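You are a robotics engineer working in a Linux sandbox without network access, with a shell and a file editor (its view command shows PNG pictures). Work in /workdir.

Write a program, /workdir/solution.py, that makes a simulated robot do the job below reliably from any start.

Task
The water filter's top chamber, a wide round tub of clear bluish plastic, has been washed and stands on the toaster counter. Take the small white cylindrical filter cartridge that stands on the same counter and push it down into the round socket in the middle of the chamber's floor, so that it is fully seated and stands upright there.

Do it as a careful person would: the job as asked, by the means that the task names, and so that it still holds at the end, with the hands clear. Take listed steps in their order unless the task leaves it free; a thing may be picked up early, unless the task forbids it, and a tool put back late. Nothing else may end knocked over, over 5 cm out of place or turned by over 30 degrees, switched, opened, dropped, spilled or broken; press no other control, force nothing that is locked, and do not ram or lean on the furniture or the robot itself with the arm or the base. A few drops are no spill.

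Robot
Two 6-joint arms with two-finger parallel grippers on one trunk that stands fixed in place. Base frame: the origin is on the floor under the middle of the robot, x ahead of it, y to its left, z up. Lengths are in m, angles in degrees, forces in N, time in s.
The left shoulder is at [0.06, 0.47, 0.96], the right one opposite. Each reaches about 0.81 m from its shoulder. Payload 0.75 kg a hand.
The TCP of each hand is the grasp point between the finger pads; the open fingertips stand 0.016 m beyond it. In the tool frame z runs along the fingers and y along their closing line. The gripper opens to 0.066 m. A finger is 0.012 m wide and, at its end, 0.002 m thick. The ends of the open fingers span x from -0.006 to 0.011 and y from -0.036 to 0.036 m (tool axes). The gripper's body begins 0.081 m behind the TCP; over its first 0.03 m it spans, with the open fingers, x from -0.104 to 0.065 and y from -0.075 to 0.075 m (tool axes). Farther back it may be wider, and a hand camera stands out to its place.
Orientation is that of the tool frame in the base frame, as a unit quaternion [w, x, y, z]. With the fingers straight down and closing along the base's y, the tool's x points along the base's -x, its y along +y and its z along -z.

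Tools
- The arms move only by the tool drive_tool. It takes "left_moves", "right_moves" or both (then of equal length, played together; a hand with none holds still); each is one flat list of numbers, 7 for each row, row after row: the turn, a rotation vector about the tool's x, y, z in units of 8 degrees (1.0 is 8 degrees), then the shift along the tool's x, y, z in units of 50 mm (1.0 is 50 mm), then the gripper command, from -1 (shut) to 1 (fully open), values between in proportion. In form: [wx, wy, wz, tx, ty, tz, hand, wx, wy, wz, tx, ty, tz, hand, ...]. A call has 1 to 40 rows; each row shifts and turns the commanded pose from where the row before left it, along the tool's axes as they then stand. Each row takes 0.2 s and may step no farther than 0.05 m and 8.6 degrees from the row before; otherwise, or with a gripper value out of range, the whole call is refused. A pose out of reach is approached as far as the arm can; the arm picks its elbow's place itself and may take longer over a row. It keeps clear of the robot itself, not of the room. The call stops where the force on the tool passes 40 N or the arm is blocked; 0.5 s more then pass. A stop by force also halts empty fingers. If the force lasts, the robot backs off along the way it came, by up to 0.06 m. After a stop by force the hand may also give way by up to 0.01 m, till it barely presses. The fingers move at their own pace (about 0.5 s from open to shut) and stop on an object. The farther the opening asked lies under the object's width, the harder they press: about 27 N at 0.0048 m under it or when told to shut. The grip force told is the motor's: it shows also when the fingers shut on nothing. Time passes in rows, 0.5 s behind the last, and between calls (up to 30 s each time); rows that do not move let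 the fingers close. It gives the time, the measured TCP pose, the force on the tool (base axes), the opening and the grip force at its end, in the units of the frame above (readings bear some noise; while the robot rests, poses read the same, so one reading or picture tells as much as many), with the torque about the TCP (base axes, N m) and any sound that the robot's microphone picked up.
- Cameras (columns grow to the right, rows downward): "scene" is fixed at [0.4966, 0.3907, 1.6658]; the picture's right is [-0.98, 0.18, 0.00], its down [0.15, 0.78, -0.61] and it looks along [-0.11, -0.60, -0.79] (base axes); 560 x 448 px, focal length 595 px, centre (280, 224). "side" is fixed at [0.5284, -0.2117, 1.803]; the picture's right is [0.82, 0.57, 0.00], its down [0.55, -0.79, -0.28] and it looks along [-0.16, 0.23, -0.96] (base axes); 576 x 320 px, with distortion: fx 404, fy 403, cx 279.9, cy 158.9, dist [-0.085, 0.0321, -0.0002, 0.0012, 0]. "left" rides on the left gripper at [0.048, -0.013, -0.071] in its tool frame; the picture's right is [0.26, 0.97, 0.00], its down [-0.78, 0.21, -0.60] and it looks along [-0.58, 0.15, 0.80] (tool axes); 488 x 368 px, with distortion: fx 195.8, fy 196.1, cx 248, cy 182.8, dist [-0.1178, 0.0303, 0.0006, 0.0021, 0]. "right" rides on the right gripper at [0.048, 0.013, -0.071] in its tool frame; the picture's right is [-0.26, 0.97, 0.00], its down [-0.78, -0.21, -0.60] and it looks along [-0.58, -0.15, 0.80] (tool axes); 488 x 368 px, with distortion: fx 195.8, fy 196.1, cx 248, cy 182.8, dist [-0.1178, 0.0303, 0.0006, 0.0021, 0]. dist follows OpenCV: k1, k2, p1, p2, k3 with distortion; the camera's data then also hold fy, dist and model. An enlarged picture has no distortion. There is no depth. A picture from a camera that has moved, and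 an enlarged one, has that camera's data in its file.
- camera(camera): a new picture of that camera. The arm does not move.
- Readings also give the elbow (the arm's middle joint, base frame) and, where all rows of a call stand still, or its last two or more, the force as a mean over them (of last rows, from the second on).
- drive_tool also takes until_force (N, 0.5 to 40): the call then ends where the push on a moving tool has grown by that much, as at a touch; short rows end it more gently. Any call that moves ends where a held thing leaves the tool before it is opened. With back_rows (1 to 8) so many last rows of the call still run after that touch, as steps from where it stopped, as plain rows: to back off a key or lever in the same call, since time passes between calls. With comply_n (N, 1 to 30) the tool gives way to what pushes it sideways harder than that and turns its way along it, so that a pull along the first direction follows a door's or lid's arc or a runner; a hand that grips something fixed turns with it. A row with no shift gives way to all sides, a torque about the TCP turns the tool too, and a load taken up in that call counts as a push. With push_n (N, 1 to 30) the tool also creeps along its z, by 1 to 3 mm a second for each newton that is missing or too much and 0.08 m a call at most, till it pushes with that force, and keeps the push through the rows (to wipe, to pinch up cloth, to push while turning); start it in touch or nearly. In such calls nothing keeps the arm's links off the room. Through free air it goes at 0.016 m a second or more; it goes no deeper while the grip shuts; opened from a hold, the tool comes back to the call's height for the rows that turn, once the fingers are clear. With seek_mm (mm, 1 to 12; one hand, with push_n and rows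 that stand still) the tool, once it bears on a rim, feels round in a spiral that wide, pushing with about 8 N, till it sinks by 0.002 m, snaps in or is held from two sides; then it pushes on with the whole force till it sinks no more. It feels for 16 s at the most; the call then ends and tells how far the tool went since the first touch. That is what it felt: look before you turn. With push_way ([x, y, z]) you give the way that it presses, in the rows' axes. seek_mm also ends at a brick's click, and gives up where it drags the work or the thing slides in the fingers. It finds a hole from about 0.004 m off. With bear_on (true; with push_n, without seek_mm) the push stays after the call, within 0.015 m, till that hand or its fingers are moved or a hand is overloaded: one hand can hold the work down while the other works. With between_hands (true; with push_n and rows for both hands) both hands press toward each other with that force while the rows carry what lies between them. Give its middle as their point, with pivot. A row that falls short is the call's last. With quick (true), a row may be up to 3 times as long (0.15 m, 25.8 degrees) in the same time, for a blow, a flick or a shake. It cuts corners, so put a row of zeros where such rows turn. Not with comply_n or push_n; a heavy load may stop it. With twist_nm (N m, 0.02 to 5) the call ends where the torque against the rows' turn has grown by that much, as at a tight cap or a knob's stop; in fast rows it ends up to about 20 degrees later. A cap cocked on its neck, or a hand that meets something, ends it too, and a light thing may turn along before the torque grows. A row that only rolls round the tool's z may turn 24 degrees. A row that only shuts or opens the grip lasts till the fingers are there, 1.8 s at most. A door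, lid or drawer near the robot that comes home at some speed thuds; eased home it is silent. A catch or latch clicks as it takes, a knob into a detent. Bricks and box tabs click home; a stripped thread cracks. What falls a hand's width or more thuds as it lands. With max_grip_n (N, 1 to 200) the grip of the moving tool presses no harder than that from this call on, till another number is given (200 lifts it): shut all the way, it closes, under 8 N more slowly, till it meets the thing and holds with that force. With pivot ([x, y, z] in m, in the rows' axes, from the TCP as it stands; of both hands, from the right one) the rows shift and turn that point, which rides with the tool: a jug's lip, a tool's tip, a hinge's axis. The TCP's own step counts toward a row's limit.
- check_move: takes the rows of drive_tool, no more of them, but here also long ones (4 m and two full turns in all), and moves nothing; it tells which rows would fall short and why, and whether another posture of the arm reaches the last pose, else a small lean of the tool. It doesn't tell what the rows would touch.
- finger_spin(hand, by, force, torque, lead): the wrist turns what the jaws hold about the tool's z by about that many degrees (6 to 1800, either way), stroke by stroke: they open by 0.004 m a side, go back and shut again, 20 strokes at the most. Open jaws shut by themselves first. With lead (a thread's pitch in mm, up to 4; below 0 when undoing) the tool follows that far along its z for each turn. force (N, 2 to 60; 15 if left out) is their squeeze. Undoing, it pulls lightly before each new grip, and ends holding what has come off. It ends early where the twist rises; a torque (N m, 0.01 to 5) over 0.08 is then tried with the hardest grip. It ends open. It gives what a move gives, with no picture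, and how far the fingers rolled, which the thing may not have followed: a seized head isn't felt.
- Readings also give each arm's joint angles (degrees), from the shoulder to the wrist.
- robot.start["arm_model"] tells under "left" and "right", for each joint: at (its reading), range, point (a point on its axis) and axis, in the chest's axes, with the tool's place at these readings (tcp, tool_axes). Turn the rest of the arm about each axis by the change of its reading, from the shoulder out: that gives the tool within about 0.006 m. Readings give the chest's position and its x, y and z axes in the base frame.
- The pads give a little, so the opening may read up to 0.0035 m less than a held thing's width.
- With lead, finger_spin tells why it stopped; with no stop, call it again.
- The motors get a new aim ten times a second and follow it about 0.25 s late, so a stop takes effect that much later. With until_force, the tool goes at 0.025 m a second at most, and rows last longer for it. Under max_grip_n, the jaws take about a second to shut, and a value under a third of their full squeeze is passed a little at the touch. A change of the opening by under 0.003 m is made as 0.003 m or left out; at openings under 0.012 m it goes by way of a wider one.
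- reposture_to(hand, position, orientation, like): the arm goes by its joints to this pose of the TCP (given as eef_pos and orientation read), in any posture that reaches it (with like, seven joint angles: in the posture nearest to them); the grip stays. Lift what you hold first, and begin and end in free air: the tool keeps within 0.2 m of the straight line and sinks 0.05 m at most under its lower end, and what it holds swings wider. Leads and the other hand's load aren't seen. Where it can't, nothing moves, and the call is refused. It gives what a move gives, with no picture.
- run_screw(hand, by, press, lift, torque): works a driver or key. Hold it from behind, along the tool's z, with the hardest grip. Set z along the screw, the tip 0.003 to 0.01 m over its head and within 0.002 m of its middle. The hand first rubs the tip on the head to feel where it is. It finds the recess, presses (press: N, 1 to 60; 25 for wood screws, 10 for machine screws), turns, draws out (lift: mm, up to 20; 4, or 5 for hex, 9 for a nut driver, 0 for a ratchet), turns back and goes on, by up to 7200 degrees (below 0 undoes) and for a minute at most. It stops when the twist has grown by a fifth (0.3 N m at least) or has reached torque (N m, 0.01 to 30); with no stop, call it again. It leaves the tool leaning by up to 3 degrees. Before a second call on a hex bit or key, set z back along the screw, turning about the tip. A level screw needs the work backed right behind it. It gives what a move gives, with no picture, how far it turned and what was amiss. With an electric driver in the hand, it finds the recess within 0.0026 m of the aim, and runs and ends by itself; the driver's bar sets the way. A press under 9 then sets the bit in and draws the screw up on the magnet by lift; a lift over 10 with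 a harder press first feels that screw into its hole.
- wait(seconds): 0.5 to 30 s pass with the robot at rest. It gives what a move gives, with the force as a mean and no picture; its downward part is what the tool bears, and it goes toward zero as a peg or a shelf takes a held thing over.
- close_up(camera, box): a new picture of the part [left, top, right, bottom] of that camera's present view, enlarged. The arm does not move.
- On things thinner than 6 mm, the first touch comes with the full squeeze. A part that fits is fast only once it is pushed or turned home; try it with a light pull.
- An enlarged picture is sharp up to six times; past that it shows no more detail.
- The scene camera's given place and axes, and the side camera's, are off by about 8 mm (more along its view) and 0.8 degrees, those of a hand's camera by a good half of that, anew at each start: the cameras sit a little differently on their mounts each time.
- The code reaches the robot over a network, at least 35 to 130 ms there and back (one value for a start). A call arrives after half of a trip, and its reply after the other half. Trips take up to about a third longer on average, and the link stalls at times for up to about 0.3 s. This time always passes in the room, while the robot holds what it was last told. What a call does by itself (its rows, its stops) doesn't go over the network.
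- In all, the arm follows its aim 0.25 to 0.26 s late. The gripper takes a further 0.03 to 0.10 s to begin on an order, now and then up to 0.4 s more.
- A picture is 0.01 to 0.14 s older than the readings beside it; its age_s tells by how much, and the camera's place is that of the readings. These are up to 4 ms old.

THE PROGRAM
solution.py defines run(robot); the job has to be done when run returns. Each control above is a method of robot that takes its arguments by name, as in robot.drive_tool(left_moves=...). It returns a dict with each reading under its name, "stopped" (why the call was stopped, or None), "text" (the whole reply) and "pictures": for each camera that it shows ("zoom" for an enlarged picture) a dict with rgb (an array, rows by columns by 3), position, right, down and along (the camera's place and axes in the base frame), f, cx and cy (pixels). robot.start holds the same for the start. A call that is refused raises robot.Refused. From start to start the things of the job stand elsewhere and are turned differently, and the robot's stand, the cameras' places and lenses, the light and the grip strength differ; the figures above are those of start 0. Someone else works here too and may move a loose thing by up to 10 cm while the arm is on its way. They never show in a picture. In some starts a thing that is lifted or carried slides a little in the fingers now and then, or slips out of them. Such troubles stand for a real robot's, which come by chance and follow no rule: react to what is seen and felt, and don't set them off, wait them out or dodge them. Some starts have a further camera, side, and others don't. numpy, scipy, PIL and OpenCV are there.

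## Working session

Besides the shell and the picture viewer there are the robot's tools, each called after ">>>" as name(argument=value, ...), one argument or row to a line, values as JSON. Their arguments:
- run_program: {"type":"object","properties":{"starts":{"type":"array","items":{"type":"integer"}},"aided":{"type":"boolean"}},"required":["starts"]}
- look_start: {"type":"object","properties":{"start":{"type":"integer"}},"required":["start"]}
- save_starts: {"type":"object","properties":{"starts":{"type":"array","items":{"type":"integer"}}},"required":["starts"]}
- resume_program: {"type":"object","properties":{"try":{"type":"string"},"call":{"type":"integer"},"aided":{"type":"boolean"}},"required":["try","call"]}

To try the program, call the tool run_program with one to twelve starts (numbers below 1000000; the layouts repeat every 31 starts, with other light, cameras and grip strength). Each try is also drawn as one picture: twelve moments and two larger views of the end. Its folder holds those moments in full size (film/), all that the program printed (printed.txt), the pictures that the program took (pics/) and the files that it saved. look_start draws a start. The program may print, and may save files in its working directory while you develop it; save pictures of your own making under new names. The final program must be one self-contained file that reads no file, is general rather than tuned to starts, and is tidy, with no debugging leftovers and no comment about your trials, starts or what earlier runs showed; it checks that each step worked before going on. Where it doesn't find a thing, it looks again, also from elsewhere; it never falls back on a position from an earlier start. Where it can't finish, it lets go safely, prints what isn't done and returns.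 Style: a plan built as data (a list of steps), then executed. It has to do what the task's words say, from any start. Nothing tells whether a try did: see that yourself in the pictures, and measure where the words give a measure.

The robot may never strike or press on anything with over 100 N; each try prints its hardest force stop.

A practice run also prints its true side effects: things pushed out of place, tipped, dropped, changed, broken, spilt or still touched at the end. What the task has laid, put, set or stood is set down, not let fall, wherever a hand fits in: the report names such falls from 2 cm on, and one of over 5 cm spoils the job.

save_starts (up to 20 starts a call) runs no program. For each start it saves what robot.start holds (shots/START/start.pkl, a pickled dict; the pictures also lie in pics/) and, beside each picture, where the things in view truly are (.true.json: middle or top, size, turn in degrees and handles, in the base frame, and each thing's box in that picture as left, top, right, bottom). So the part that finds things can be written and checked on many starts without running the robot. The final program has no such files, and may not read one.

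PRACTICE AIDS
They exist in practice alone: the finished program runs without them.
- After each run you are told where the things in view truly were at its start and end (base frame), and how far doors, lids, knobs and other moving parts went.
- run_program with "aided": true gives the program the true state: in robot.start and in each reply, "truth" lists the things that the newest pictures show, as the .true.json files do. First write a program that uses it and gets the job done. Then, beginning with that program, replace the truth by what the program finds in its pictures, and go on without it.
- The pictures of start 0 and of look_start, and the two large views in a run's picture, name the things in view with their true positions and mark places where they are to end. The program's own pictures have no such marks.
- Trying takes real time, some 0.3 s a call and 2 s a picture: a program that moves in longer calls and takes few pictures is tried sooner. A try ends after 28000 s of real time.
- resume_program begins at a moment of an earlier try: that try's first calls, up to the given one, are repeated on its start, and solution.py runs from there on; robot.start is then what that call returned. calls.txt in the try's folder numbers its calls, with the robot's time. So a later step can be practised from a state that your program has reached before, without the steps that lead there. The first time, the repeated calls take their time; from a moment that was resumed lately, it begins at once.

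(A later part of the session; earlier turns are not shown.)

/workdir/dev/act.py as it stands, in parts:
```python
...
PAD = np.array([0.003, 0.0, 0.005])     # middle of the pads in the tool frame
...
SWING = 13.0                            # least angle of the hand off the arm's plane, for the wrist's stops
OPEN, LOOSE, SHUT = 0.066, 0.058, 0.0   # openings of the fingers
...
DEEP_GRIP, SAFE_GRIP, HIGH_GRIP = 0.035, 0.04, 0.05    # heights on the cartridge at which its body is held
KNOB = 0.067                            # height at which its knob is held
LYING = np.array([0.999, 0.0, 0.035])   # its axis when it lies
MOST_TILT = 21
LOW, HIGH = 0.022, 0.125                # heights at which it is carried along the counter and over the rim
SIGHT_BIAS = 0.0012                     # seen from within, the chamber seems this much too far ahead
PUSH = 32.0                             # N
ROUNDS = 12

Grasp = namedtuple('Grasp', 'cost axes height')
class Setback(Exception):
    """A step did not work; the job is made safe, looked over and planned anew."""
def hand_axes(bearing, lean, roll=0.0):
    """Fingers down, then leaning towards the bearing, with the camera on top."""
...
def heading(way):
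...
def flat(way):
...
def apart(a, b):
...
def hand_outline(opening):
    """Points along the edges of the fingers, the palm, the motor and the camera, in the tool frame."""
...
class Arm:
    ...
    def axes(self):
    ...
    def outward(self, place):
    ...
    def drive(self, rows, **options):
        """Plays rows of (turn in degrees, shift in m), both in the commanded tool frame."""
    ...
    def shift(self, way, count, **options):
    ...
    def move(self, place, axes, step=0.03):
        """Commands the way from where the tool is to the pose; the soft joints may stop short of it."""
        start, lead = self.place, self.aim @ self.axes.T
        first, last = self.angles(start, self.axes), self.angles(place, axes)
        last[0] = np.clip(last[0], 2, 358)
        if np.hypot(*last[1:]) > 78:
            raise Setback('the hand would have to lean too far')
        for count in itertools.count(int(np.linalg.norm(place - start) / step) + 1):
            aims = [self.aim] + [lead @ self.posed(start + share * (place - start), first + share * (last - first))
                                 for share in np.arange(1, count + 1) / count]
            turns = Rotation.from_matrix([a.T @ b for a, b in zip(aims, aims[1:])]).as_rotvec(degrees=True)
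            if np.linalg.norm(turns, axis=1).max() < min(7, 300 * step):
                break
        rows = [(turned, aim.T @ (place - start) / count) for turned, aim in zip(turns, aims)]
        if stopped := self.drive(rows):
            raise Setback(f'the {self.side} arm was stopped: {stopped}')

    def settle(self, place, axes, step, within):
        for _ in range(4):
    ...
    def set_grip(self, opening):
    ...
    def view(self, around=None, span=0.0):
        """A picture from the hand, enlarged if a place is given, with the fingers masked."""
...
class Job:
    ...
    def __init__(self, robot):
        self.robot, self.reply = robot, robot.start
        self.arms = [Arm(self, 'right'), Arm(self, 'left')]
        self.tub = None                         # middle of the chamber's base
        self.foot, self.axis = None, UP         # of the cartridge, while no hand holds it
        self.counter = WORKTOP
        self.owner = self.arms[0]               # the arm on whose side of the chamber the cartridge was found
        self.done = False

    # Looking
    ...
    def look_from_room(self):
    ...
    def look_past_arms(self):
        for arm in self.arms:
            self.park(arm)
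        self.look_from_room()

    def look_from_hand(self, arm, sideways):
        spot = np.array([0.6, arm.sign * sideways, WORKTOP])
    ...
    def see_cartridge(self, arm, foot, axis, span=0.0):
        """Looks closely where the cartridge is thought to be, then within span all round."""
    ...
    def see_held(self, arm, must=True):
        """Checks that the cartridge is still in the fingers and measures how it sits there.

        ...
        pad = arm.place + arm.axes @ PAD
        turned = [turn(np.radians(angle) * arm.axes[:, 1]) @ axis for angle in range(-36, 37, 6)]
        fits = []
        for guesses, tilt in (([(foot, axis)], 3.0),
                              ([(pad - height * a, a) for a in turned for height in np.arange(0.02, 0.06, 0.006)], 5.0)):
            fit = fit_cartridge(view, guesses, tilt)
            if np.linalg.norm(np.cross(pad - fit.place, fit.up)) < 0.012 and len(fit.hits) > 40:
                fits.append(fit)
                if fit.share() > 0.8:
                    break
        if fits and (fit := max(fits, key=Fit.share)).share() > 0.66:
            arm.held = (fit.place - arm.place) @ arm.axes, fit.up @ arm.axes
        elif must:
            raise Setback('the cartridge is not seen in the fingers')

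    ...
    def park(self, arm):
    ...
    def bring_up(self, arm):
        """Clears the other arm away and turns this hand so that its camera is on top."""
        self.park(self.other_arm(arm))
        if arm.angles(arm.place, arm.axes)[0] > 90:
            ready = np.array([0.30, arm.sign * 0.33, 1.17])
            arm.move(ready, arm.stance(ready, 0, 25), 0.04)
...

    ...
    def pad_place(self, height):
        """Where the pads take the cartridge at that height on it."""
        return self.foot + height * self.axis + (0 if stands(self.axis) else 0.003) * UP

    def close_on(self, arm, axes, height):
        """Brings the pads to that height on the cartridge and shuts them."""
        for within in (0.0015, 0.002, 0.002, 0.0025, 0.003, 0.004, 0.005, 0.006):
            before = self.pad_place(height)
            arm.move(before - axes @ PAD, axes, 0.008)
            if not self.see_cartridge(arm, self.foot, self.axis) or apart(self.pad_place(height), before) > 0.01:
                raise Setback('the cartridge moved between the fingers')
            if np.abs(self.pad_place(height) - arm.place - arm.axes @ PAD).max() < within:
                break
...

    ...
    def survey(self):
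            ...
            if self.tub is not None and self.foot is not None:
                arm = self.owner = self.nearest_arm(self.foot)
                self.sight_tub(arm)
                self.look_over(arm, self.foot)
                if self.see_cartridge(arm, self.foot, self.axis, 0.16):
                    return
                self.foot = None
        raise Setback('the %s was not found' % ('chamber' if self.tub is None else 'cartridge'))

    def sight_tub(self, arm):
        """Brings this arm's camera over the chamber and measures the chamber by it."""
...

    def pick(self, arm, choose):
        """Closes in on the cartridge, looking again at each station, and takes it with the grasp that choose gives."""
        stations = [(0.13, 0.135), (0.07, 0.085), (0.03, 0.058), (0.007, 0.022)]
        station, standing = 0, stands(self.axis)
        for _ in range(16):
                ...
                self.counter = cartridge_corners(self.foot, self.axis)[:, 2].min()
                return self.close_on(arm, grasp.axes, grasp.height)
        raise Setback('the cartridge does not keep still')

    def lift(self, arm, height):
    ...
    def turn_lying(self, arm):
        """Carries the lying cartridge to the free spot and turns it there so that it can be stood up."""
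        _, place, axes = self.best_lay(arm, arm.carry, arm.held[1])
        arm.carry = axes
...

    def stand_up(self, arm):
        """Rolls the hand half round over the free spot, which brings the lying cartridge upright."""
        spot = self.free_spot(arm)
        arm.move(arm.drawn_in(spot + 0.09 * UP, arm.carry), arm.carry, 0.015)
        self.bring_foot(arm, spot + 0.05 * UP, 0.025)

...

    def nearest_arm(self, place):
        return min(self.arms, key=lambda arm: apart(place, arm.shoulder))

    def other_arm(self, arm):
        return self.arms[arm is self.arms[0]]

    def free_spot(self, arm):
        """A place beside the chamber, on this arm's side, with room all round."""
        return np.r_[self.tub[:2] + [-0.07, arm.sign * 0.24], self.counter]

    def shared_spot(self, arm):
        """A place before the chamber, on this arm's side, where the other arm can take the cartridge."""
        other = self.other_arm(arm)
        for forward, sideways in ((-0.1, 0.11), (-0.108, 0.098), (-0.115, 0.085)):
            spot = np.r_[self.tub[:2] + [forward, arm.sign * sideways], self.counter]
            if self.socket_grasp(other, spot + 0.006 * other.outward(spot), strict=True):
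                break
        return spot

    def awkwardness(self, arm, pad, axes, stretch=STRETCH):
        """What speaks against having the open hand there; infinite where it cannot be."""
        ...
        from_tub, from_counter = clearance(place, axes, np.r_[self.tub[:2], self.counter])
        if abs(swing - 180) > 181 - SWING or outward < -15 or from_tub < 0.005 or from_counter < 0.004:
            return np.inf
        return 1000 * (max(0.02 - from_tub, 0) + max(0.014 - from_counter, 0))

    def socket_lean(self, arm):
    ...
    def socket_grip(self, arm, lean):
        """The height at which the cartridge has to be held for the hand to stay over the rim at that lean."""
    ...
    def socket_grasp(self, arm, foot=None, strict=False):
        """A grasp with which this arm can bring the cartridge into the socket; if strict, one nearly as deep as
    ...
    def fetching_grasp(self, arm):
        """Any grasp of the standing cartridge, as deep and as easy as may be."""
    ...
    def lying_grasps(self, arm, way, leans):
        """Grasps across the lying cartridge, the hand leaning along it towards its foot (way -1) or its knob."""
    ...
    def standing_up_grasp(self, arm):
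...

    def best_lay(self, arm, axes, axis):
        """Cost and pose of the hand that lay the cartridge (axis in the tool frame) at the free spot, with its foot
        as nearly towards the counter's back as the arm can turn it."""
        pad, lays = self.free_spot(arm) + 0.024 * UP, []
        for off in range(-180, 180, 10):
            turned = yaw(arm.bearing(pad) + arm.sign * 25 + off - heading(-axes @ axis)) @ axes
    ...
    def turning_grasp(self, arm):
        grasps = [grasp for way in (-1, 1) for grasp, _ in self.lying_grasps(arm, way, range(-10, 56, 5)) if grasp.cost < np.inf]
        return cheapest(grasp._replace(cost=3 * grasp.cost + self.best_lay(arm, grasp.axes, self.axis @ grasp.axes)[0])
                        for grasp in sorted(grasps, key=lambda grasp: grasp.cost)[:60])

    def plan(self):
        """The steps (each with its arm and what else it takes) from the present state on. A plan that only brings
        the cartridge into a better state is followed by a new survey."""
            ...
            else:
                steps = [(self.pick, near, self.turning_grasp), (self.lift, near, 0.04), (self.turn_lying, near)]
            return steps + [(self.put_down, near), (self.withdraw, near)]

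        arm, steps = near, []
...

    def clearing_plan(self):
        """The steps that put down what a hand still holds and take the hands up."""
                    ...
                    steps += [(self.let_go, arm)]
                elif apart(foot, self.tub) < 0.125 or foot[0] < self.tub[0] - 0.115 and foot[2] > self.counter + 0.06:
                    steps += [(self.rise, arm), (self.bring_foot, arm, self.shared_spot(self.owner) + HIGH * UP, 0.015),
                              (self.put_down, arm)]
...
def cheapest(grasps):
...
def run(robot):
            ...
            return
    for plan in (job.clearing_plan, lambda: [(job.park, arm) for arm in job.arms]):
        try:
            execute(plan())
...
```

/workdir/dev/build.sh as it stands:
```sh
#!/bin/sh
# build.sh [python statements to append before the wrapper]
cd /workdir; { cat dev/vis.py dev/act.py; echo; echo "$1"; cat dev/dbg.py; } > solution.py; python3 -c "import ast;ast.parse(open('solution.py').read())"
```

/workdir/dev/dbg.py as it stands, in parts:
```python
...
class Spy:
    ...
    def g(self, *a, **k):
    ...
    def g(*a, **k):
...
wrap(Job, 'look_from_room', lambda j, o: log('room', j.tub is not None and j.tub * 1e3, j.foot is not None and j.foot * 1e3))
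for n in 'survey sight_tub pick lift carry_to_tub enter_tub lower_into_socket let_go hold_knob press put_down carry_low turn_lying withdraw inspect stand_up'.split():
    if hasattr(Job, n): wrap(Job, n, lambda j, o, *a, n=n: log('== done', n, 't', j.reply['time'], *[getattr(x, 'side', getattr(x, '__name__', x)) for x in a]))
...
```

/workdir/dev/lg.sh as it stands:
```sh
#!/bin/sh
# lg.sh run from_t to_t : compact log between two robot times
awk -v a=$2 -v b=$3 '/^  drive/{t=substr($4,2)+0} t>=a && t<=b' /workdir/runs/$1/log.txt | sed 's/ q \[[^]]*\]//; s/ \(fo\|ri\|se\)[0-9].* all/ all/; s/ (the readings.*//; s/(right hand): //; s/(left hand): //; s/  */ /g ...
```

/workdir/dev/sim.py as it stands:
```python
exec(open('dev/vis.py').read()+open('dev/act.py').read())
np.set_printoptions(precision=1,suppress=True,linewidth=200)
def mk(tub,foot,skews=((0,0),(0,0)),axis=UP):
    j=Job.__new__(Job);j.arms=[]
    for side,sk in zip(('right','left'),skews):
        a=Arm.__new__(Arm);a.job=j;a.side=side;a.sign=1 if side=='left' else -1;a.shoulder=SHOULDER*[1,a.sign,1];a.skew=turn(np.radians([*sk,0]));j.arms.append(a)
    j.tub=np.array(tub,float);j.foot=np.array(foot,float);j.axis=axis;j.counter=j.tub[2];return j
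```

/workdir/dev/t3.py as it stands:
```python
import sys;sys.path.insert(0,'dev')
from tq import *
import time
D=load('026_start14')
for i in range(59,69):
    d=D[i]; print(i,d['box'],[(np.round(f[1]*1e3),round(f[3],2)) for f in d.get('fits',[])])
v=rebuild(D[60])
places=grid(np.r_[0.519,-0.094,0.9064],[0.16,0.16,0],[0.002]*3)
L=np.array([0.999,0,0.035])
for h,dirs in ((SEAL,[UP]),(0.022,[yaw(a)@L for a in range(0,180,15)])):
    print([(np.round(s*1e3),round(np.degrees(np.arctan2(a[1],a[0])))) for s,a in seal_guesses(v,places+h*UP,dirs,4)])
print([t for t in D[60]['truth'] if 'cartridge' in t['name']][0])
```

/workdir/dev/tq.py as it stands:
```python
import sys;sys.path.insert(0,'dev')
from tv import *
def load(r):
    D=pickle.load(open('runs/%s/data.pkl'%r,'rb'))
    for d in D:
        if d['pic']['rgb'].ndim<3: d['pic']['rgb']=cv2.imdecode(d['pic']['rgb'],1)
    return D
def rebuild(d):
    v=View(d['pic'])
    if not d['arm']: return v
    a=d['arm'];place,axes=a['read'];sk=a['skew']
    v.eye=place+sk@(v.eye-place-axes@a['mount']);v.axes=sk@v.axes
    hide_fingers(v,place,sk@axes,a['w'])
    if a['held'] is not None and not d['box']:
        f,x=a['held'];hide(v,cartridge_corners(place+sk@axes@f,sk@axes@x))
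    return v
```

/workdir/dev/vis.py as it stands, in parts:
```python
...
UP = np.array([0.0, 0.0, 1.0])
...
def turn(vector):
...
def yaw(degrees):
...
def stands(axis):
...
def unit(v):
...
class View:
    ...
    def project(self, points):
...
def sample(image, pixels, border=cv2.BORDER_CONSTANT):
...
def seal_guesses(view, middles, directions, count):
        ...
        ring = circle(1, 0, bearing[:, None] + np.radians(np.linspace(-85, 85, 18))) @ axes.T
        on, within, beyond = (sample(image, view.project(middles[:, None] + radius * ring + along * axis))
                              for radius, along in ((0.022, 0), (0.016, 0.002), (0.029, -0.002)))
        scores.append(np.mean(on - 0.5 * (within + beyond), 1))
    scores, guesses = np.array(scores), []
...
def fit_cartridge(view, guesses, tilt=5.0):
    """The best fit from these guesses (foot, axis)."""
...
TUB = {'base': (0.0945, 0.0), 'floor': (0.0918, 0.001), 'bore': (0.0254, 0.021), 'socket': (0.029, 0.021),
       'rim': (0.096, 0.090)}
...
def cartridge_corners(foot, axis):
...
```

```bash
cd /workdir; cp dev/act.py dev/act_v4.py; cp dev/vis.py dev/vis_v4.py; python3 - <<'E'
def sub(path, pairs):
    s=open(path).read()
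    for a,b in pairs:
        assert s.count(a)==1,(s.count(a),a)
        s=s.replace(a,b)
    open(path,'w').write(s)
sub('dev/vis.py',[("""        on, within, beyond = (sample(image, view.project(middles[:, None] + radius * ring + along * axis))
                              for radius, along in ((0.022, 0), (0.016, 0.002), (0.029, -0.002)))
""","""        nearer = (0.002 if stands(axis) else 0.006) * np.sign((view.eye - middles) @ axis)[:, None, None] * axis
        on, within, beyond = (sample(image, view.project(middles[:, None] + radius * ring + along * nearer))
                              for radius, along in ((0.022, 0), (0.016, 1), (0.029, -1)))
""")])
sub('dev/act.py',[
("ROUNDS = 12\n","ROUNDS, MOST_BUMPS = 12, 4\n"),
("MOST_TILT = 21\n","MOST_TILT = 21\nBACK = 0.135                            # farther than this behind the chamber's middle, other things may stand\n"),
("""        if stopped := self.drive(rows):
""","""        if stopped := self.drive(rows):
            if not self.held:
                self.job.bumps.append((self.place, self.axes))
"""),
("""        self.done = False
""","""        self.bumps = []                         # poses at which an empty hand was stopped
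        self.done = False
"""),
("""        turned = [turn(np.radians(angle) * arm.axes[:, 1]) @ axis for angle in range(-36, 37, 6)]
        fits = []
        for guesses, tilt in (([(foot, axis)], 3.0),
                              ([(pad - height * a, a) for a in turned for height in np.arange(0.02, 0.06, 0.006)], 5.0)):
            fit = fit_cartridge(view, guesses, tilt)
            if np.linalg.norm(np.cross(pad - fit.place, fit.up)) < 0.012 and len(fit.hits) > 40:
""","""        turned = [turn(np.radians(angle) * arm.axes[:, 1]) @ axis for angle in range(-36, 37, 6)]
        if stands(axis):
            slid = [(pad - height * a, a) for a in turned for height in np.arange(0.02, 0.06, 0.006)]
        else:
            slid = [(pad - (pad - foot) @ axis * a - sunk * UP, a) for a in turned for sunk in np.arange(0, 0.02, 0.004)]
        fits = []
        for guesses, tilt in (([(foot, axis)], 3.0), (slid, 5.0)):
            fit = fit_cartridge(view, guesses, tilt)
            if np.linalg.norm(np.cross(pad - fit.place, fit.up)) < (0.012 if stands(axis) else 0.018) and len(fit.hits) > 40:
"""),
("        elif must:\n","        elif must and stands(axis):\n"),
("        return self.foot + height * self.axis + (0 if stands(self.axis) else 0.003) * UP\n","        return self.foot + height * self.axis\n"),
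("""            before = self.pad_place(height)
            arm.move(before - axes @ PAD, axes, 0.008)
""","""            before = self.pad_place(height)
            over_shoulder = (within - 0.0015 if height == KNOB else 0) * UP
            arm.move(before + over_shoulder - axes @ PAD, axes, 0.008)
"""),
("np.abs(self.pad_place(height) - arm.place - arm.axes @ PAD).max() < within","np.abs(self.pad_place(height) + over_shoulder - arm.place - arm.axes @ PAD).max() < within"),
('''    def pick(self, arm, choose):
        """Closes in on the cartridge, looking again at each station, and takes it with the grasp that choose gives."""
        stations = [(0.13, 0.135), (0.07, 0.085), (0.03, 0.058), (0.007, 0.022)]
        station, standing''','''    def approach(self, arm, choose, stations):
        """Closes in on the cartridge for the grasp that choose gives, looking again at each station."""
        station, standing'''),
("""                return self.close_on(arm, grasp.axes, grasp.height)
        raise Setback('the cartridge does not keep still')
""",'''                return grasp
        raise Setback('the cartridge does not keep still')

    def pick(self, arm, choose):
        grasp = self.approach(arm, choose, STATIONS)
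        self.close_on(arm, grasp.axes, grasp.height)

    def rake(self, arm):
        """Rolls the lying cartridge, under the shut fingertips, out of a place too tight for a grasp."""
        grasp = self.approach(arm, self.raking_pose, STATIONS[:-1])
        place = self.pad_place(grasp.height) - grasp.axes @ PAD
        arm.set_grip(SHUT)
        arm.settle(place + 0.042 * UP, grasp.axes, 0.008, 0.003)
        arm.move(place + RAKE * UP, grasp.axes, 0.005)
        arm.shift(0.06 * unit(flat(self.free_spot(arm) - self.pad_place(grasp.height))), 16)
'''),
("KNOB = 0.067 ","STATIONS = [(0.13, 0.135), (0.07, 0.085), (0.03, 0.058), (0.007, 0.022)]     # (back, up) on the way to a grasp\nRAKE = 0.02                             # height of the pads over its axis when they roll it\nKNOB = 0.067 "),
("""        if abs(swing - 180) > 181 - SWING or outward < -15 or from_tub < 0.005 or from_counter < 0.004:
            return np.inf
        return 1000 * (max(0.02 - from_tub, 0) + max(0.014 - from_counter, 0))
""","""        behind = (place + hand_outline(OPEN) @ axes.T)[:, 0].max() - max(self.tub[0] + BACK, pad[0] + 0.026)
        if abs(swing - 180) > 181 - SWING or outward < -15 or from_tub < 0.005 or from_counter < 0.004 or behind > 0.004:
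            return np.inf
        bumps = sum(apart(place, at) < 0.12 and np.trace(axes.T @ held) > 2.85 for at, held in self.bumps)
        return 1000 * (max(0.02 - from_tub, 0) + max(0.014 - from_counter, 0) + max(behind, 0)) + 100 * bumps
"""),
("""    def plan(self):
""",'''    def raking_pose(self, arm):
        """The hand over the lying cartridge, facing it from the side of the free spot."""
        pad = self.pad_place(DEEP_GRIP) + RAKE * UP
        across = np.cross(UP, self.axis)
        facing = heading(across * np.sign(across @ (pad - self.free_spot(arm))))
        poses = [(abs(askew) + abs(lean - 35), hand_axes(facing + askew, lean))
                 for askew in range(-70, 71, 10) for lean in range(25, 66, 5)]
        return cheapest(Grasp(cost + self.awkwardness(arm, pad, axes), axes, DEEP_GRIP) for cost, axes in poses)

    def plan(self):
'''),
("""            else:
                steps = [(self.pick, near, self.turning_grasp), (self.lift, near, 0.04), (self.turn_lying, near)]
""","""            elif self.turning_grasp(near):
                steps = [(self.pick, near, self.turning_grasp), (self.lift, near, 0.04), (self.turn_lying, near)]
            else:
                return [(self.rake, near), (self.withdraw, near)]
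"""),
("""            return
    for plan in""","""            return
        if len(job.bumps) >= MOST_BUMPS:
            break
    for plan in"""),
])
s=open('dev/dbg.py').read().replace("inspect stand_up'","inspect stand_up rake'");open('dev/dbg.py','w').write(s)
s=open('dev/sim.py').read().replace("j.tub=np","j.bumps=[];j.tub=np");open('dev/sim.py','w').write(s)
E
python3 dev/t3.py | tail -3
cat > dev/t4.py <<'E'
exec(open('dev/sim.py').read())
import time
for tub in ((0.51,-0.04),(0.56,0.01),(0.61,0.01),(0.61,0.16),(0.66,0.11)):
    print('tub',tub)
    for x in (0.12,0.08,0.0,-0.06,-0.11):
        row=[]
        for y in (-0.08,-0.125,-0.17,-0.24,-0.31):
            s=''
            for h in range(0,360,45):
                ax=yaw(h)@LYING; c=np.array([tub[0]+x,tub[1]+y,0.931])
                foot=c-0.035*ax
                pts=cartridge_corners(foot,ax)
                if np.hypot(*(pts[:,:2]-tub).T).min()<0.095: s+=' ';continue
                j=mk([*tub,0.91],foot,axis=ax);a=j.nearest_arm(foot)
                s+='S' if j.standing_up_grasp(a) else 't' if any(g.cost<np.inf for way in (-1,1) for g,_ in j.lying_grasps(a,way,range(-10,56,5))) else 'r' if j.raking_pose(a) else 'X'
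            row.append(s)
        print('%5.2f'%x,'|'.join(row))
E
time python3 dev/t4.py
```

```text
[(array([525., -54., 957.]), 0), (array([525., -96., 957.]), 0), (array([495., -64., 957.]), 0), (array([555., -54., 957.]), 0)]
[(array([549., -68., 928.]), 90), (array([519., -74., 928.]), 105), (array([567., -44., 928.]), 135), (array([531., -44., 928.]), 0)]
{'name': 'new filter cartridge', 'centre': [0.539, -0.08, 0.931], 'size': [0.044, 0.044, 0.075], 'yaw': 2.0, 'tilt': 88, 'foot_top_z': [0.899, 0.964]}
tub (0.51, -0.04)
 0.12 XXXXXXXX|XXXXXXXX|trrrSrrr|ttrSSSrt|ttrSSSrt
 0.08         |rttrrSSr|ttttSSSt|tttSSSSt|ttSSSSSt
 0.00         |r   r   |ttttSSSS|tttSSSSS|ttSSSSSS
-0.06         |ttttSSSS|tttSSSSS|ttSSSSSS|ttSSSSSS
-0.11 tttrSSSr|tttSSSSS|ttSSSSSS|ttSSSSSS|ttSSSSSS
tub (0.56, 0.01)
 0.12 XXXXXXXX|XXXXXXXX|trrrSrrr|trrSSrrt|ttrSSSrt
 0.08         |rttrrSSr|tttrSSSr|tttSSSSt|tttSSSSt
 0.00         |r   r   |ttttSSSt|tttSSSSS|ttSSSSSS
-0.06         |ttttSSSS|tttSSSSS|ttSSSSSS|ttSSSSSS
-0.11 tttrSSSr|tttSSSSS|ttSSSSSS|ttSSSSSS|ttSSSSSS
tub (0.61, 0.01)
 0.12 XXXXXXXX|XXXXXXXX|XXXXXXXX|ttrrSSrr|ttrrSSrr
 0.08         |XXXrXXXr|ttrrSSrr|ttrrSSrr|ttrSSSrt
 0.00         |r   r   |tttrSSSr|tttSSSSt|tttSSSSt
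-0.06         |tttrSSSr|tttSSSSt|tttSSSSS|ttSSSSSS
-0.11 tttrSSSr|tttSSSSS|tttSSSSS|ttSSSSSS|ttSSSSSS
tub (0.61, 0.16)
 0.12 XXXXXXXX|XXXXXXXX|XXXXXXXX|XXXXXXXX|XXXXXXXX
 0.08         |XXXXXXXX|XXXXXXXX|XXXXXXXX|ttrrSSrr
 0.00         |X   X   |ttrrtXXX|tttrSSSr|tttSSSSt
-0.06         |trrXSrrX|tttrSrrt|tttSSSSt|tttSSSSt
-0.11 ttXXSSXX|trXSSrXt|tttrSrXt|tttSSSSS|tttSSSSS
tub (0.66, 0.11)
 0.12 XXXXXXXX|XXXXXXXX|XXXXXXXX|XXXXXXXX|XXXXXXXX
 0.08         |XXXXXXXX|XXXXXXXX|XXXXXXXX|XXXXXXXX
 0.00         |X   X   |rtrXrtrX|ttrrSSrr|tttSSSSt
-0.06         |ttrrSXXX|tttrSSSr|tttSSSSt|tttSSSSt
-0.11 trtXSrXX|tttrSrXt|tttrSSSr|tttSSSSt|tttSSSSS
real	0m35.867s
user	0m36.016s
sys	0m0.028s
```

```bash
cd /workdir; python3 - <<'E'
s=open('dev/act.py').read()
def sub(a,b):
    global s
    assert s.count(a)==1,(s.count(a),a)
    s=s.replace(a,b)
def between(a,b,new):
    global s
    i=s.index(a);j=s.index(b,i);s=s[:i]+new+s[j:]
sub("""        self.owner = self.arms[0]               # the arm on whose side of the chamber the cartridge was found
""","""        self.owner = None                       # the arm on whose side of the chamber the cartridge was first found
        self.active = None                      # the arm that has the counter to itself
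""")
sub("""        for arm in self.arms:
            self.park(arm)
        self.look_from_room()
""","""        for arm in self.arms:
            self.park(arm)
        self.active = None
        self.look_from_room()
""")
sub("""        self.park(self.other_arm(arm))
        if""","""        self.park(self.other_arm(arm))
        self.active = arm
        if""")
sub("""                arm = self.owner = self.nearest_arm(self.foot)
""","""                arm = min(self.arms, key=lambda arm: apart(self.foot, arm.shoulder))
""")
sub("""                if self.see_cartridge(arm, self.foot, self.axis, 0.16):
                    return
""","""                if self.see_cartridge(arm, self.foot, self.axis, 0.16):
                    self.owner = self.owner or self.arms[bool(self.foot[1] > self.tub[1])]
                    return
""")
sub('''    def approach(self''','''    def take_over(self, arm):
        if self.active is not arm:
            self.sight_tub(arm)

    def approach(self''')
sub("_, place, axes = self.best_lay(arm, arm.carry, arm.held[1])","_, place, axes = self.best_lay(arm, self.free_spot(arm), arm.carry, arm.held[1])")
between("    def nearest_arm(","    def other_arm","")
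between("    def free_spot(","    def awkwardness",'''    def free_spot(self, arm):
        """Where this arm has most room: beside the chamber where the cartridge was found, if that is its side."""
        return np.r_[self.tub[:2] + [-0.07, arm.sign * 0.24], self.counter] if arm is self.owner else self.shared_spot()

    def shared_spot(self):
        """A place before the chamber where both arms can take the cartridge."""
        other = self.other_arm(self.owner)
        for forward, sideways in ((-0.1, 0.11), (-0.108, 0.098), (-0.115, 0.085)):
            spot = np.r_[self.tub[:2] + [forward, self.owner.sign * sideways], self.counter]
            if self.socket_grasp(other, spot + 0.006 * other.outward(spot), strict=True):
                break
        return spot

''')
sub('''    def best_lay(self, arm, axes, axis):
        """Cost and pose of the hand that lay the cartridge (axis in the tool frame) at the free spot, with its foot
        as nearly towards the counter's back as the arm can turn it."""
        pad, lays = self.free_spot(arm) + 0.024 * UP, []
''','''    def best_lay(self, arm, spot, axes, axis):
        """Cost and pose of the hand that lay the cartridge (axis in the tool frame) at a spot, with its foot
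        as nearly towards the counter's back as the arm can turn it."""
        pad, lays = spot + 0.024 * UP, []
''')
sub("""        return cheapest(grasp._replace(cost=3 * grasp.cost + self.best_lay(arm, grasp.axes, self.axis @ grasp.axes)[0])
""","""        spot = self.free_spot(arm)
        return cheapest(grasp._replace(cost=3 * grasp.cost + self.best_lay(arm, spot, grasp.axes, self.axis @ grasp.axes)[0])
""")
between("    def raking_pose(","    def clearing_plan",'''    def raking_pose(self, arm):
        """The hand over the lying cartridge, facing it from the side of the free spot; none near the counter's edge."""
        pad = self.pad_place(DEEP_GRIP) + RAKE * UP
        across = np.cross(UP, self.axis)
        across *= np.sign(across @ (pad - self.free_spot(arm)))
        poses = [(abs(askew) + abs(lean - 35), hand_axes(heading(across) + askew, lean))
                 for askew in range(-70, 71, 10) for lean in range(25, 66, 5)]
        if (pad - 0.025 * across)[0] > self.tub[0] - FRONT:
            return cheapest(Grasp(cost + self.awkwardness(arm, pad, axes), axes, DEEP_GRIP) for cost, axes in poses)

    def plan(self):
        """The steps (each with its arm and what else it takes) from the present state on."""
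        return self.seating_plan() if stands(self.axis) else self.righting_plan()

    def seating_plan(self):
        """The steps that bring the standing cartridge into the socket, by the arm that can hold it deeper there."""
        owner, other = self.owner, self.other_arm(self.owner)
        lean = self.socket_lean(owner)
        arm = other if self.socket_grip(owner, lean) > SAFE_GRIP and self.socket_lean(other) < lean - 1 else owner
        steps = [(self.take_over, arm)]
        if apart(self.foot, self.tub) > TUB['rim'][0]:
            fetcher = owner if self.fetching_grasp(owner) else other
            spot = self.free_spot(arm if fetcher is owner else other)
            if not self.socket_grasp(arm, strict=apart(self.foot, spot) > 0.015):
                steps[:0] = [(self.take_over, fetcher), (self.pick, fetcher, self.fetching_grasp), (self.lift, fetcher, LOW),
                             (self.carry_low, fetcher, spot), (self.put_down, fetcher), (self.withdraw, fetcher)]
            steps += [(self.pick, arm, self.socket_grasp), (self.lift, arm, LOW), (self.check_hold, arm),
                      (self.lift, arm, HIGH), (self.check_hold, arm), (self.carry_to_tub, arm), (self.enter_tub, arm),
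                      (self.lower_into_socket, arm), (self.let_go, arm)]
        return steps + [(step, arm) for step in (self.hold_knob, self.press, self.let_go, self.withdraw,
                                                 self.inspect, self.park)]

    def righting_plan(self):
        """The steps that stand a fallen cartridge up, or else bring it to lie better; a new survey follows them."""
        owner, other = self.owner, self.other_arm(self.owner)
        for arm, choose, move in ((owner, self.standing_up_grasp, self.stand_up), (other, self.standing_up_grasp, self.stand_up),
                                  (owner, self.turning_grasp, self.turn_lying), (owner, self.raking_pose, None),
                                  (other, self.turning_grasp, self.turn_lying)):
            if choose(arm):
                steps = [(self.pick, arm, choose), (self.lift, arm, 0.04), (move, arm), (self.put_down, arm)]
                return [(self.take_over, arm), *(steps if move else [(self.rake, arm)]), (self.withdraw, arm)]
        raise Setback('the cartridge lies where no hand can take it')

''')
sub("self.shared_spot(self.owner) + HIGH","self.shared_spot() + HIGH")
sub("foot[0] < self.tub[0] - 0.115 and","foot[0] < self.tub[0] - FRONT and")
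sub("BACK = 0.135                            # farther than this behind the chamber's middle, other things may stand\n",
    "FRONT, BACK = 0.125, 0.135              # the counter is taken as free this far before and behind the chamber's middle\n")
open('dev/act.py','w').write(s)
s=open('dev/sim.py').read().replace("j.bumps=[];","j.bumps=[];j.owner=j.arms[0];j.active=None;");open('dev/sim.py','w').write(s)
E
cat > dev/t4.py <<'E'
exec(open('dev/sim.py').read())
for tub in ((0.61,0.01),(0.61,0.16),(0.66,0.11)):
    print('tub',tub)
    for x in (0.0,-0.06,-0.11):
        row=[]
        for y in (-0.08,-0.125,-0.17):
            s=''
            for h in range(0,360,45):
                ax=yaw(h)@LYING; c=np.array([tub[0]+x,tub[1]+y,0.931])
                foot=c-0.035*ax
                pts=cartridge_corners(foot,ax)
                if np.hypot(*(pts[:,:2]-tub).T).min()<0.095: s+=' ';continue
                j=mk([*tub,0.91],foot,axis=ax)
                try:
                    p=j.plan(); k=p[-3][0].__name__[0] if len(p)>3 else 'r'; k=p[3][0].__name__[0] if len(p)>3 else 'r'
                    s+=k if p[0][1].side=='right' else k.upper()
                except Setback: s+='X'
            row.append(s)
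        print('%5.2f'%x,'|'.join(row))
E
time python3 dev/t4.py; dev/build.sh "SEED=0
$(cat dev/exp8.py)"
```

```text
tub (0.61, 0.01)
 0.00         |r   r   |tttrsssr
-0.06         |tttrsssr|tttsssst
-0.11 tttXsssX|tttsssss|tttsssss
tub (0.61, 0.16)
 0.00         |X   X   |ttrrtsrr
-0.06         |tttrsssr|tttSsssr
-0.11 rttXSssX|tttSsssT|tttSsssT
tub (0.66, 0.11)
 0.00         |X   X   |rtrXrtrX
-0.06         |ttrrssrr|tttrsssr
-0.11 tttXsssX|tttSsssT|tttTsssT
real	0m21.739s
user	0m21.755s
sys	0m0.087s
```

>>> run_program(
  starts=[2,3,14],
  aided=true,
)

```text
start 2: the program ran to its end; ended at 1644 s after 1347 calls; force stops 1, the hardest at 40 N; side effects: filter cartridge was not pressed home; picture: runs/028_start2/film.png
truly, at the start (base frame, m): new filter cartridge middle [0.614, -0.17, 0.947], turned -64.0 degrees; filter cartridge socket top [0.56, 0.01, 0.918], turned 180.0 degrees; filter top chamber middle [0.56, 0.01, 0.955], turned 180.0 degrees
truly, at the end (base frame, m): new filter cartridge middle [0.977, 0.021, 0.931], turned 167.0 degrees; filter cartridge socket top [0.56, 0.01, 0.918], turned 180.0 degrees; microwave door middle [0.592, 0.594, 0.995], turned to 0.0 degrees (shut 0.0, open 92.0); microwave door release button middle [0.58, 0.351, 0.895], slid to -0.0 (shut 0.0, open 0.002)
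truly, parts that move: microwave door turns from 0 (shut) to 92 (open) degrees: 0 at the start, 0 to 0 on the way, 0 at the end; microwave door release button slides from 0 (shut) to 2 (open) mm: -0 at the start, -0 to -0 on the way, -0 at the end; toaster cancel button slides from 0 (shut) to 2 (open) mm: -0 at the start, -0 to -0 on the way, -0 at the end; toaster shade dial turns from 0 (shut) to 200 (open) degrees: 100 at the start, 100 to 100 on the way, 100 at the end; microwave six minute button slides from 0 (shut) to 2 (open) mm: -0 at the start, -0 to -0 on the way, -0 at the end; microwave plus thirty seconds button slides from 0 (shut) to 2 (open) mm: -0 at the start, -0 to -0 on the way, -0 at the end; microwave plus sixty seconds button slides from 0 (shut) to 2 (open) mm: -0 at the start, -0 to -0 on the way, -0 at the end; microwave stop button slides from 0 (shut) to 2 (open) mm: -0 at the start, -0 to -0 on the way, -0 at the end
Setback: the cartridge was not found.
Setback: the cartridge was not found.
Setback: the cartridge was not found.
Setback: the left arm was stopped: stopped in row 3 (left hand): the force on the tool passed its limit at 40 N (the readings are from after the stop); the commanded pose is now the measured one.
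Setback: the cartridge was not found.
Setback: the cartridge was not found.
Setback: the cartridge was not found.
Setback: the cartridge was not found.
Setback: the cartridge was not found.
Setback: the cartridge was not found.
Setback: the cartridge was not found.
Setback: the cartridge was not found.
Not done: the cartridge is not seated in the socket.

start 3: the program ran to its end; ended at 333 s after 226 calls; force stops 0; side effects: none; picture: runs/028_start3/film.png
truly, at the start (base frame, m): new filter cartridge middle [0.468, -0.134, 0.947], turned 79.0 degrees; filter cartridge socket top [0.56, 0.01, 0.918], turned 180.0 degrees; filter top chamber middle [0.56, 0.01, 0.955], turned 180.0 degrees; microwave three minute button middle [0.58, 0.325, 1.021], slid to -0.0 (shut 0.0, open 0.002); microwave six minute button middle [0.58, 0.325, 0.998], slid to -0.0 (shut 0.0, open 0.002); microwave plus sixty seconds button middle [0.58, 0.325, 0.974], slid to -0.0 (shut 0.0, open 0.002); microwave start button middle [0.58, 0.325, 0.946], slid to -0.0 (shut 0.0, open 0.002)
truly, at the end (base frame, m): new filter cartridge middle [0.562, 0.012, 0.955], turned 110.0 degrees; filter cartridge socket top [0.56, 0.01, 0.918], turned 180.0 degrees; microwave door middle [0.592, 0.594, 0.995], turned to 0.0 degrees (shut 0.0, open 92.0)
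truly, parts that move: microwave three minute button slides from 0 (shut) to 2 (open) mm: -0 at the start, -0 to -0 on the way, -0 at the end; microwave six minute button slides from 0 (shut) to 2 (open) mm: -0 at the start, -0 to -0 on the way, -0 at the end; microwave plus sixty seconds button slides from 0 (shut) to 2 (open) mm: -0 at the start, -0 to -0 on the way, -0 at the end; microwave start button slides from 0 (shut) to 2 (open) mm: -0 at the start, -0 to -0 on the way, -0 at the end; microwave door turns from 0 (shut) to 92 (open) degrees: 0 at the start, 0 to 0 on the way, 0 at the end; microwave door release button slides from 0 (shut) to 2 (open) mm: -0 at the start, -0 to -0 on the way, -0 at the end; toaster cancel button slides from 0 (shut) to 2 (open) mm: -0 at the start, -0 to -0 on the way, -0 at the end; toaster shade dial turns from 0 (shut) to 200 (open) degrees: 100 at the start, 100 to 100 on the way, 100 at the end
Setback: the cartridge did not take a firm push.
Done: the cartridge is pressed home and stands upright in the socket.

start 14: the program ran to its end; ended at 535 s after 385 calls; force stops 0; side effects: none; picture: runs/028_start14/film.png
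truly, at the start (base frame, m): new filter cartridge middle [0.569, -0.126, 0.947], turned -97.0 degrees; filter cartridge socket top [0.61, 0.16, 0.918], turned 180.0 degrees; filter top chamber middle [0.61, 0.16, 0.955], turned 180.0 degrees
truly, at the end (base frame, m): new filter cartridge middle [0.611, 0.161, 0.955], turned -19.0 degrees; filter cartridge socket top [0.61, 0.16, 0.918], turned 180.0 degrees; microwave door release button middle [0.63, 0.501, 0.895], slid to -0.0 (shut 0.0, open 0.002)
truly, parts that move: microwave door release button slides from 0 (shut) to 2 (open) mm: -0 at the start, -0 to -0 on the way, -0 at the end; toaster cancel button slides from 0 (shut) to 2 (open) mm: -0 at the start, -0 to -0 on the way, -0 at the end; microwave plus sixty seconds button slides from 0 (shut) to 2 (open) mm: -0 at the start, -0 to -0 on the way, -0 at the end; microwave plus thirty seconds button slides from 0 (shut) to 2 (open) mm: -0 at the start, -0 to -0 on the way, -0 at the end; microwave plus ten seconds button slides from 0 (shut) to 2 (open) mm: -0 at the start, -0 to -0 on the way, -0 at the end; microwave start button slides from 0 (shut) to 2 (open) mm: -0 at the start, -0 to -0 on the way, -0 at the end; microwave stop button slides from 0 (shut) to 2 (open) mm: -0 at the start, -0 to -0 on the way, -0 at the end; microwave drink button slides from 0 (shut) to 2 (open) mm: -0 at the start, -0 to -0 on the way, -0 at the end
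Setback: the right arm was stopped: stopped in row 1 (right hand): the held thing left the tool; the commanded pose is now the measured one.
Setback: the right arm was stopped: stopped in row 4 (right hand): the held thing left the tool; the commanded pose is now the measured one.
Done: the cartridge is pressed home and stands upright in the socket.
```

```bash
cd /workdir; dev/sum.sh 028; grep -n 'TOPPLE' runs/028_start2/log.txt; dev/lg.sh 028_start2 38 130 | grep -v '^see_cart \[' | cut -c1-150 | head -24; grep -B3 -A1 'passed its limit' runs/028_start2/log.txt | cut -c1-170 | head -8; echo; grep -B8 'firm push' runs/028_start3/log.txt | cut -c1-250
```

```text
## 028_start14: {r 37 h35} fetchin lift ---- {r 30 h35} turning lift !(held thing left th) {r 27 h35} turning lift turn_ put_d {r 306 h35} turning lift turn_ put_d {r 306 h35} turning !(held thing left th) {r 308 h35} turning lift turn_ put_d {r 37 h35} fetchin lift carry put_d {l 49 h35} socket_ lift lift IN {l 13 h67} PRESS  t=531.7
## 028_start2: {r 21 h35} fetchin lift ---- !(was not found) !(was not found) !(was not found) !(force on the tool ) !(was not found) !(was not found) !(was not found) !(was not found) !(was not found) !(was not found) !(was not found) !(was not found)  t=1470.3
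## 028_start3: {r 28 h35} fetchin lift ---- {r 153 h35} turning lift turn_ put_d {r 24 h35} standin lift stand put_d {r 29 h40} socket_ lift lift IN {r 13 h67} hold_ !(did not take a fir) {r 13 h67} PRESS  t=328.9
46:TOPPLE 269.281665143808
 drive r n2 t39.0 [ 609.7 -174.1 947.4] [ 21.2 -16.1 41. ] D514 F [5.3, 3.4, 0.5] w41.1 
held h34.0 [ 0.8 -1.2 0.8] lean 44.2 roll 0.2 #21 all0.79 n105 TRUE c [ 615. -173. 948.] tilt 1 c-k [ 55. -183. 1.]
== grasp right [ 21. -15.7 41.1] h35
== done pick t 39.0 right fetching_grasp
 drive r n5 t43.2 [ 610.9 -172.1 985.8] [ 20.7 -15.7 40.1] D530 F [-1.0, 0.6, -10.3] w41.1 
 drive r n1 t43.9 [ 611.7 -174. 1000.9] [ 20.9 -15.6 41.5] D530 F [13.5, 9.5, -4.1] w41.1 
held h33.8 [ 1.1 -1.3 1. ] lean 44.1 roll 0.3 #22 all0.82 n107 TRUE c [ 616. -173. 1002.] tilt 1 c-k [ 56. -183. 55.]
== done lift t 43.9 right 0.05
 drive r n3 t45.3 [ 575.4 -208. 1005. ] [13.1 -9.9 43.5] D480 F [18.0, 12.8, 0.5] w41.1 
 drive r n48 t54.6 [ 571.1 -210.5 1023.9] [301.7 -37.4 49. ] D473 F [-12.9, -12.7, -4.1] w40.9 
TOPPLE 269.281665143808
 drive r n2 t56.6 [ 570.9 -210.5 1023.5] [301.9 -37.4 48.8] D474 F [0.0, -0.5, -0.9] w66.0 
 drive r n2 t57.6 [ 571.7 -202.4 1034.5] [302.9 -37.9 48.5] D482 F [-13.0, -12.7, -2.4] w66.0 
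 drive r n8 t59.7 [ 554.2 -176.2 1078.8] [304.9 -40.6 44.7] D510 F [1.0, -1.6, -9.2] w66.0 
 drive r n6 t61.5 [ 561.5 -194.5 1128.7] [303.7 -38.7 47.6] D521 F [0.0, -1.3, -8.5] w66.0 
 drive r n5 t63.1 [ 551.5 -241.9 1139.1] [301. -35.4 50.6] D493 F [15.6, 12.8, 5.1] w66.0 
 drive r n5 t64.7 [ 526.5 -264.6 1103.3] [299.5 -34.9 51.2] D445 F [13.9, 11.9, 2.5] w66.0 
 drive r n42 t73.6 [ 373.6 -322.4 1261. ] [53.5 -3.7 8.4] D591 F [0.8, 1.6, 3.5] w66.0 
 drive r n6 t75.3 [ 295.2 -325.1 1257.9] [ 26.7 -13.2 26.1] D510 F [6.8, 6.0, 14.1] w66.0 
 drive r n11 t78.3 [ 385.5 -222.1 999.1] [ 7.4 -7.1 58.8] D277 F [0.4, 0.2, 2.2] w66.0 
== done ---- t 78.3
 drive r n4 t79.8 [ 382.7 -223.3 1015.9] [ 6.2 -7. 56.7] D291 F [2.8, -1.8, -6.8] w66.0 
 drive r n2 t80.7 [ 385.1 -220.8 1033.5] [ 7.4 -7.2 59. ] D297 F [3.2, -0.9, -6.7] w66.0 
 drive r n8 t82.8 [ 357.1 -244.9 1095.9] [ 7.2 -7. 59.3] D311 F [3.6, 0.8, -8.7] w66.0 
== done sight_tub t 602.4 left
  drive l n12 t606.2 [ 652.6  273.7 1144.7] [17.4 15.1 56.2] D550 F [-24.0, -7.5, -5.6] w64.0 q [ -24.   45. -148.]   
see_cart False False [-0.3 -1.4] #388 fo0.32 se0.52 sh0.00 ne0.48 kn1.00 si0.29 all0.58 TRUE c [977.  21. 931.] tilt 88 c-k [417.  11. -16.]
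  drive l n8 t614.2 [ 645.6  274.1 1149. ] [15.5 15.4 57.5] D543 F [-17.0, 8.4, -9.3] w66.0 q [ -26.   43. -149.] stopped in row 3 (left hand): the force on the tool pass
!! SETBACK /survey the left arm was stopped: stopped in row 3 (left hand): the force on the tool passed its limit at 40 N (the readings are from after the stop); the comm
room [565.3   9.4 912.7] False

see_cart [558.4   9.3 921.9] [0.3 0.4] [-0.6  0.1] #91 fo0.10 se0.58 sh1.00 ne1.00 kn0.88 si0.92 all0.88 TRUE c [560.  11. 955.] tilt 0 c-k [0. 1. 8.]
  drive r n1 t253.3 [554.4   7.1 992.3] [ 13.2 -10.9  46.7] D567 F [-13.5, -14.2, -1.7] w58.3 q [ -19.   40. -154.]   
see_cart [558.4   9.6 922. ] [0.4 0.3] [-0.6  0.1] #92 fo0.10 se0.58 sh1.00 ne1.00 kn0.88 si1.00 all0.89 TRUE c [560.  11. 955.] tilt 0 c-k [0. 1. 8.]
  drive r n2 t255.5 [554.9   7.2 992.8] [ 13.1 -10.8  46.9] D567 F [-2.0, -0.9, 4.2] w21.1 q [ -19.   40. -154.]   
held h69.2 [ 0.7 -0.   0.7] lean 47.9 roll 0.0 #92 fo0.10 se0.58 sh1.00 ne1.00 kn0.88 si1.00 all0.89 n126 TRUE c [560.  11. 956.] tilt 0 c-k [0. 1. 9.]
== grasp right [ 13.  -10.8  46.8] h67
== done hold_knob t 255.5 right
  drive r n40 t263.4 [567.2  15.4 994. ] [ 12.5 -11.   55.5] D557 F [-0.4, 1.1, -0.9] w20.8 q [ -26.   28. -147.] stopped in row 36 (right hand): the force on the tool changed by as much as was asked; the commanded pose now lies on the row's line, as
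!! SETBACK /press the cartridge did not take a firm push
```

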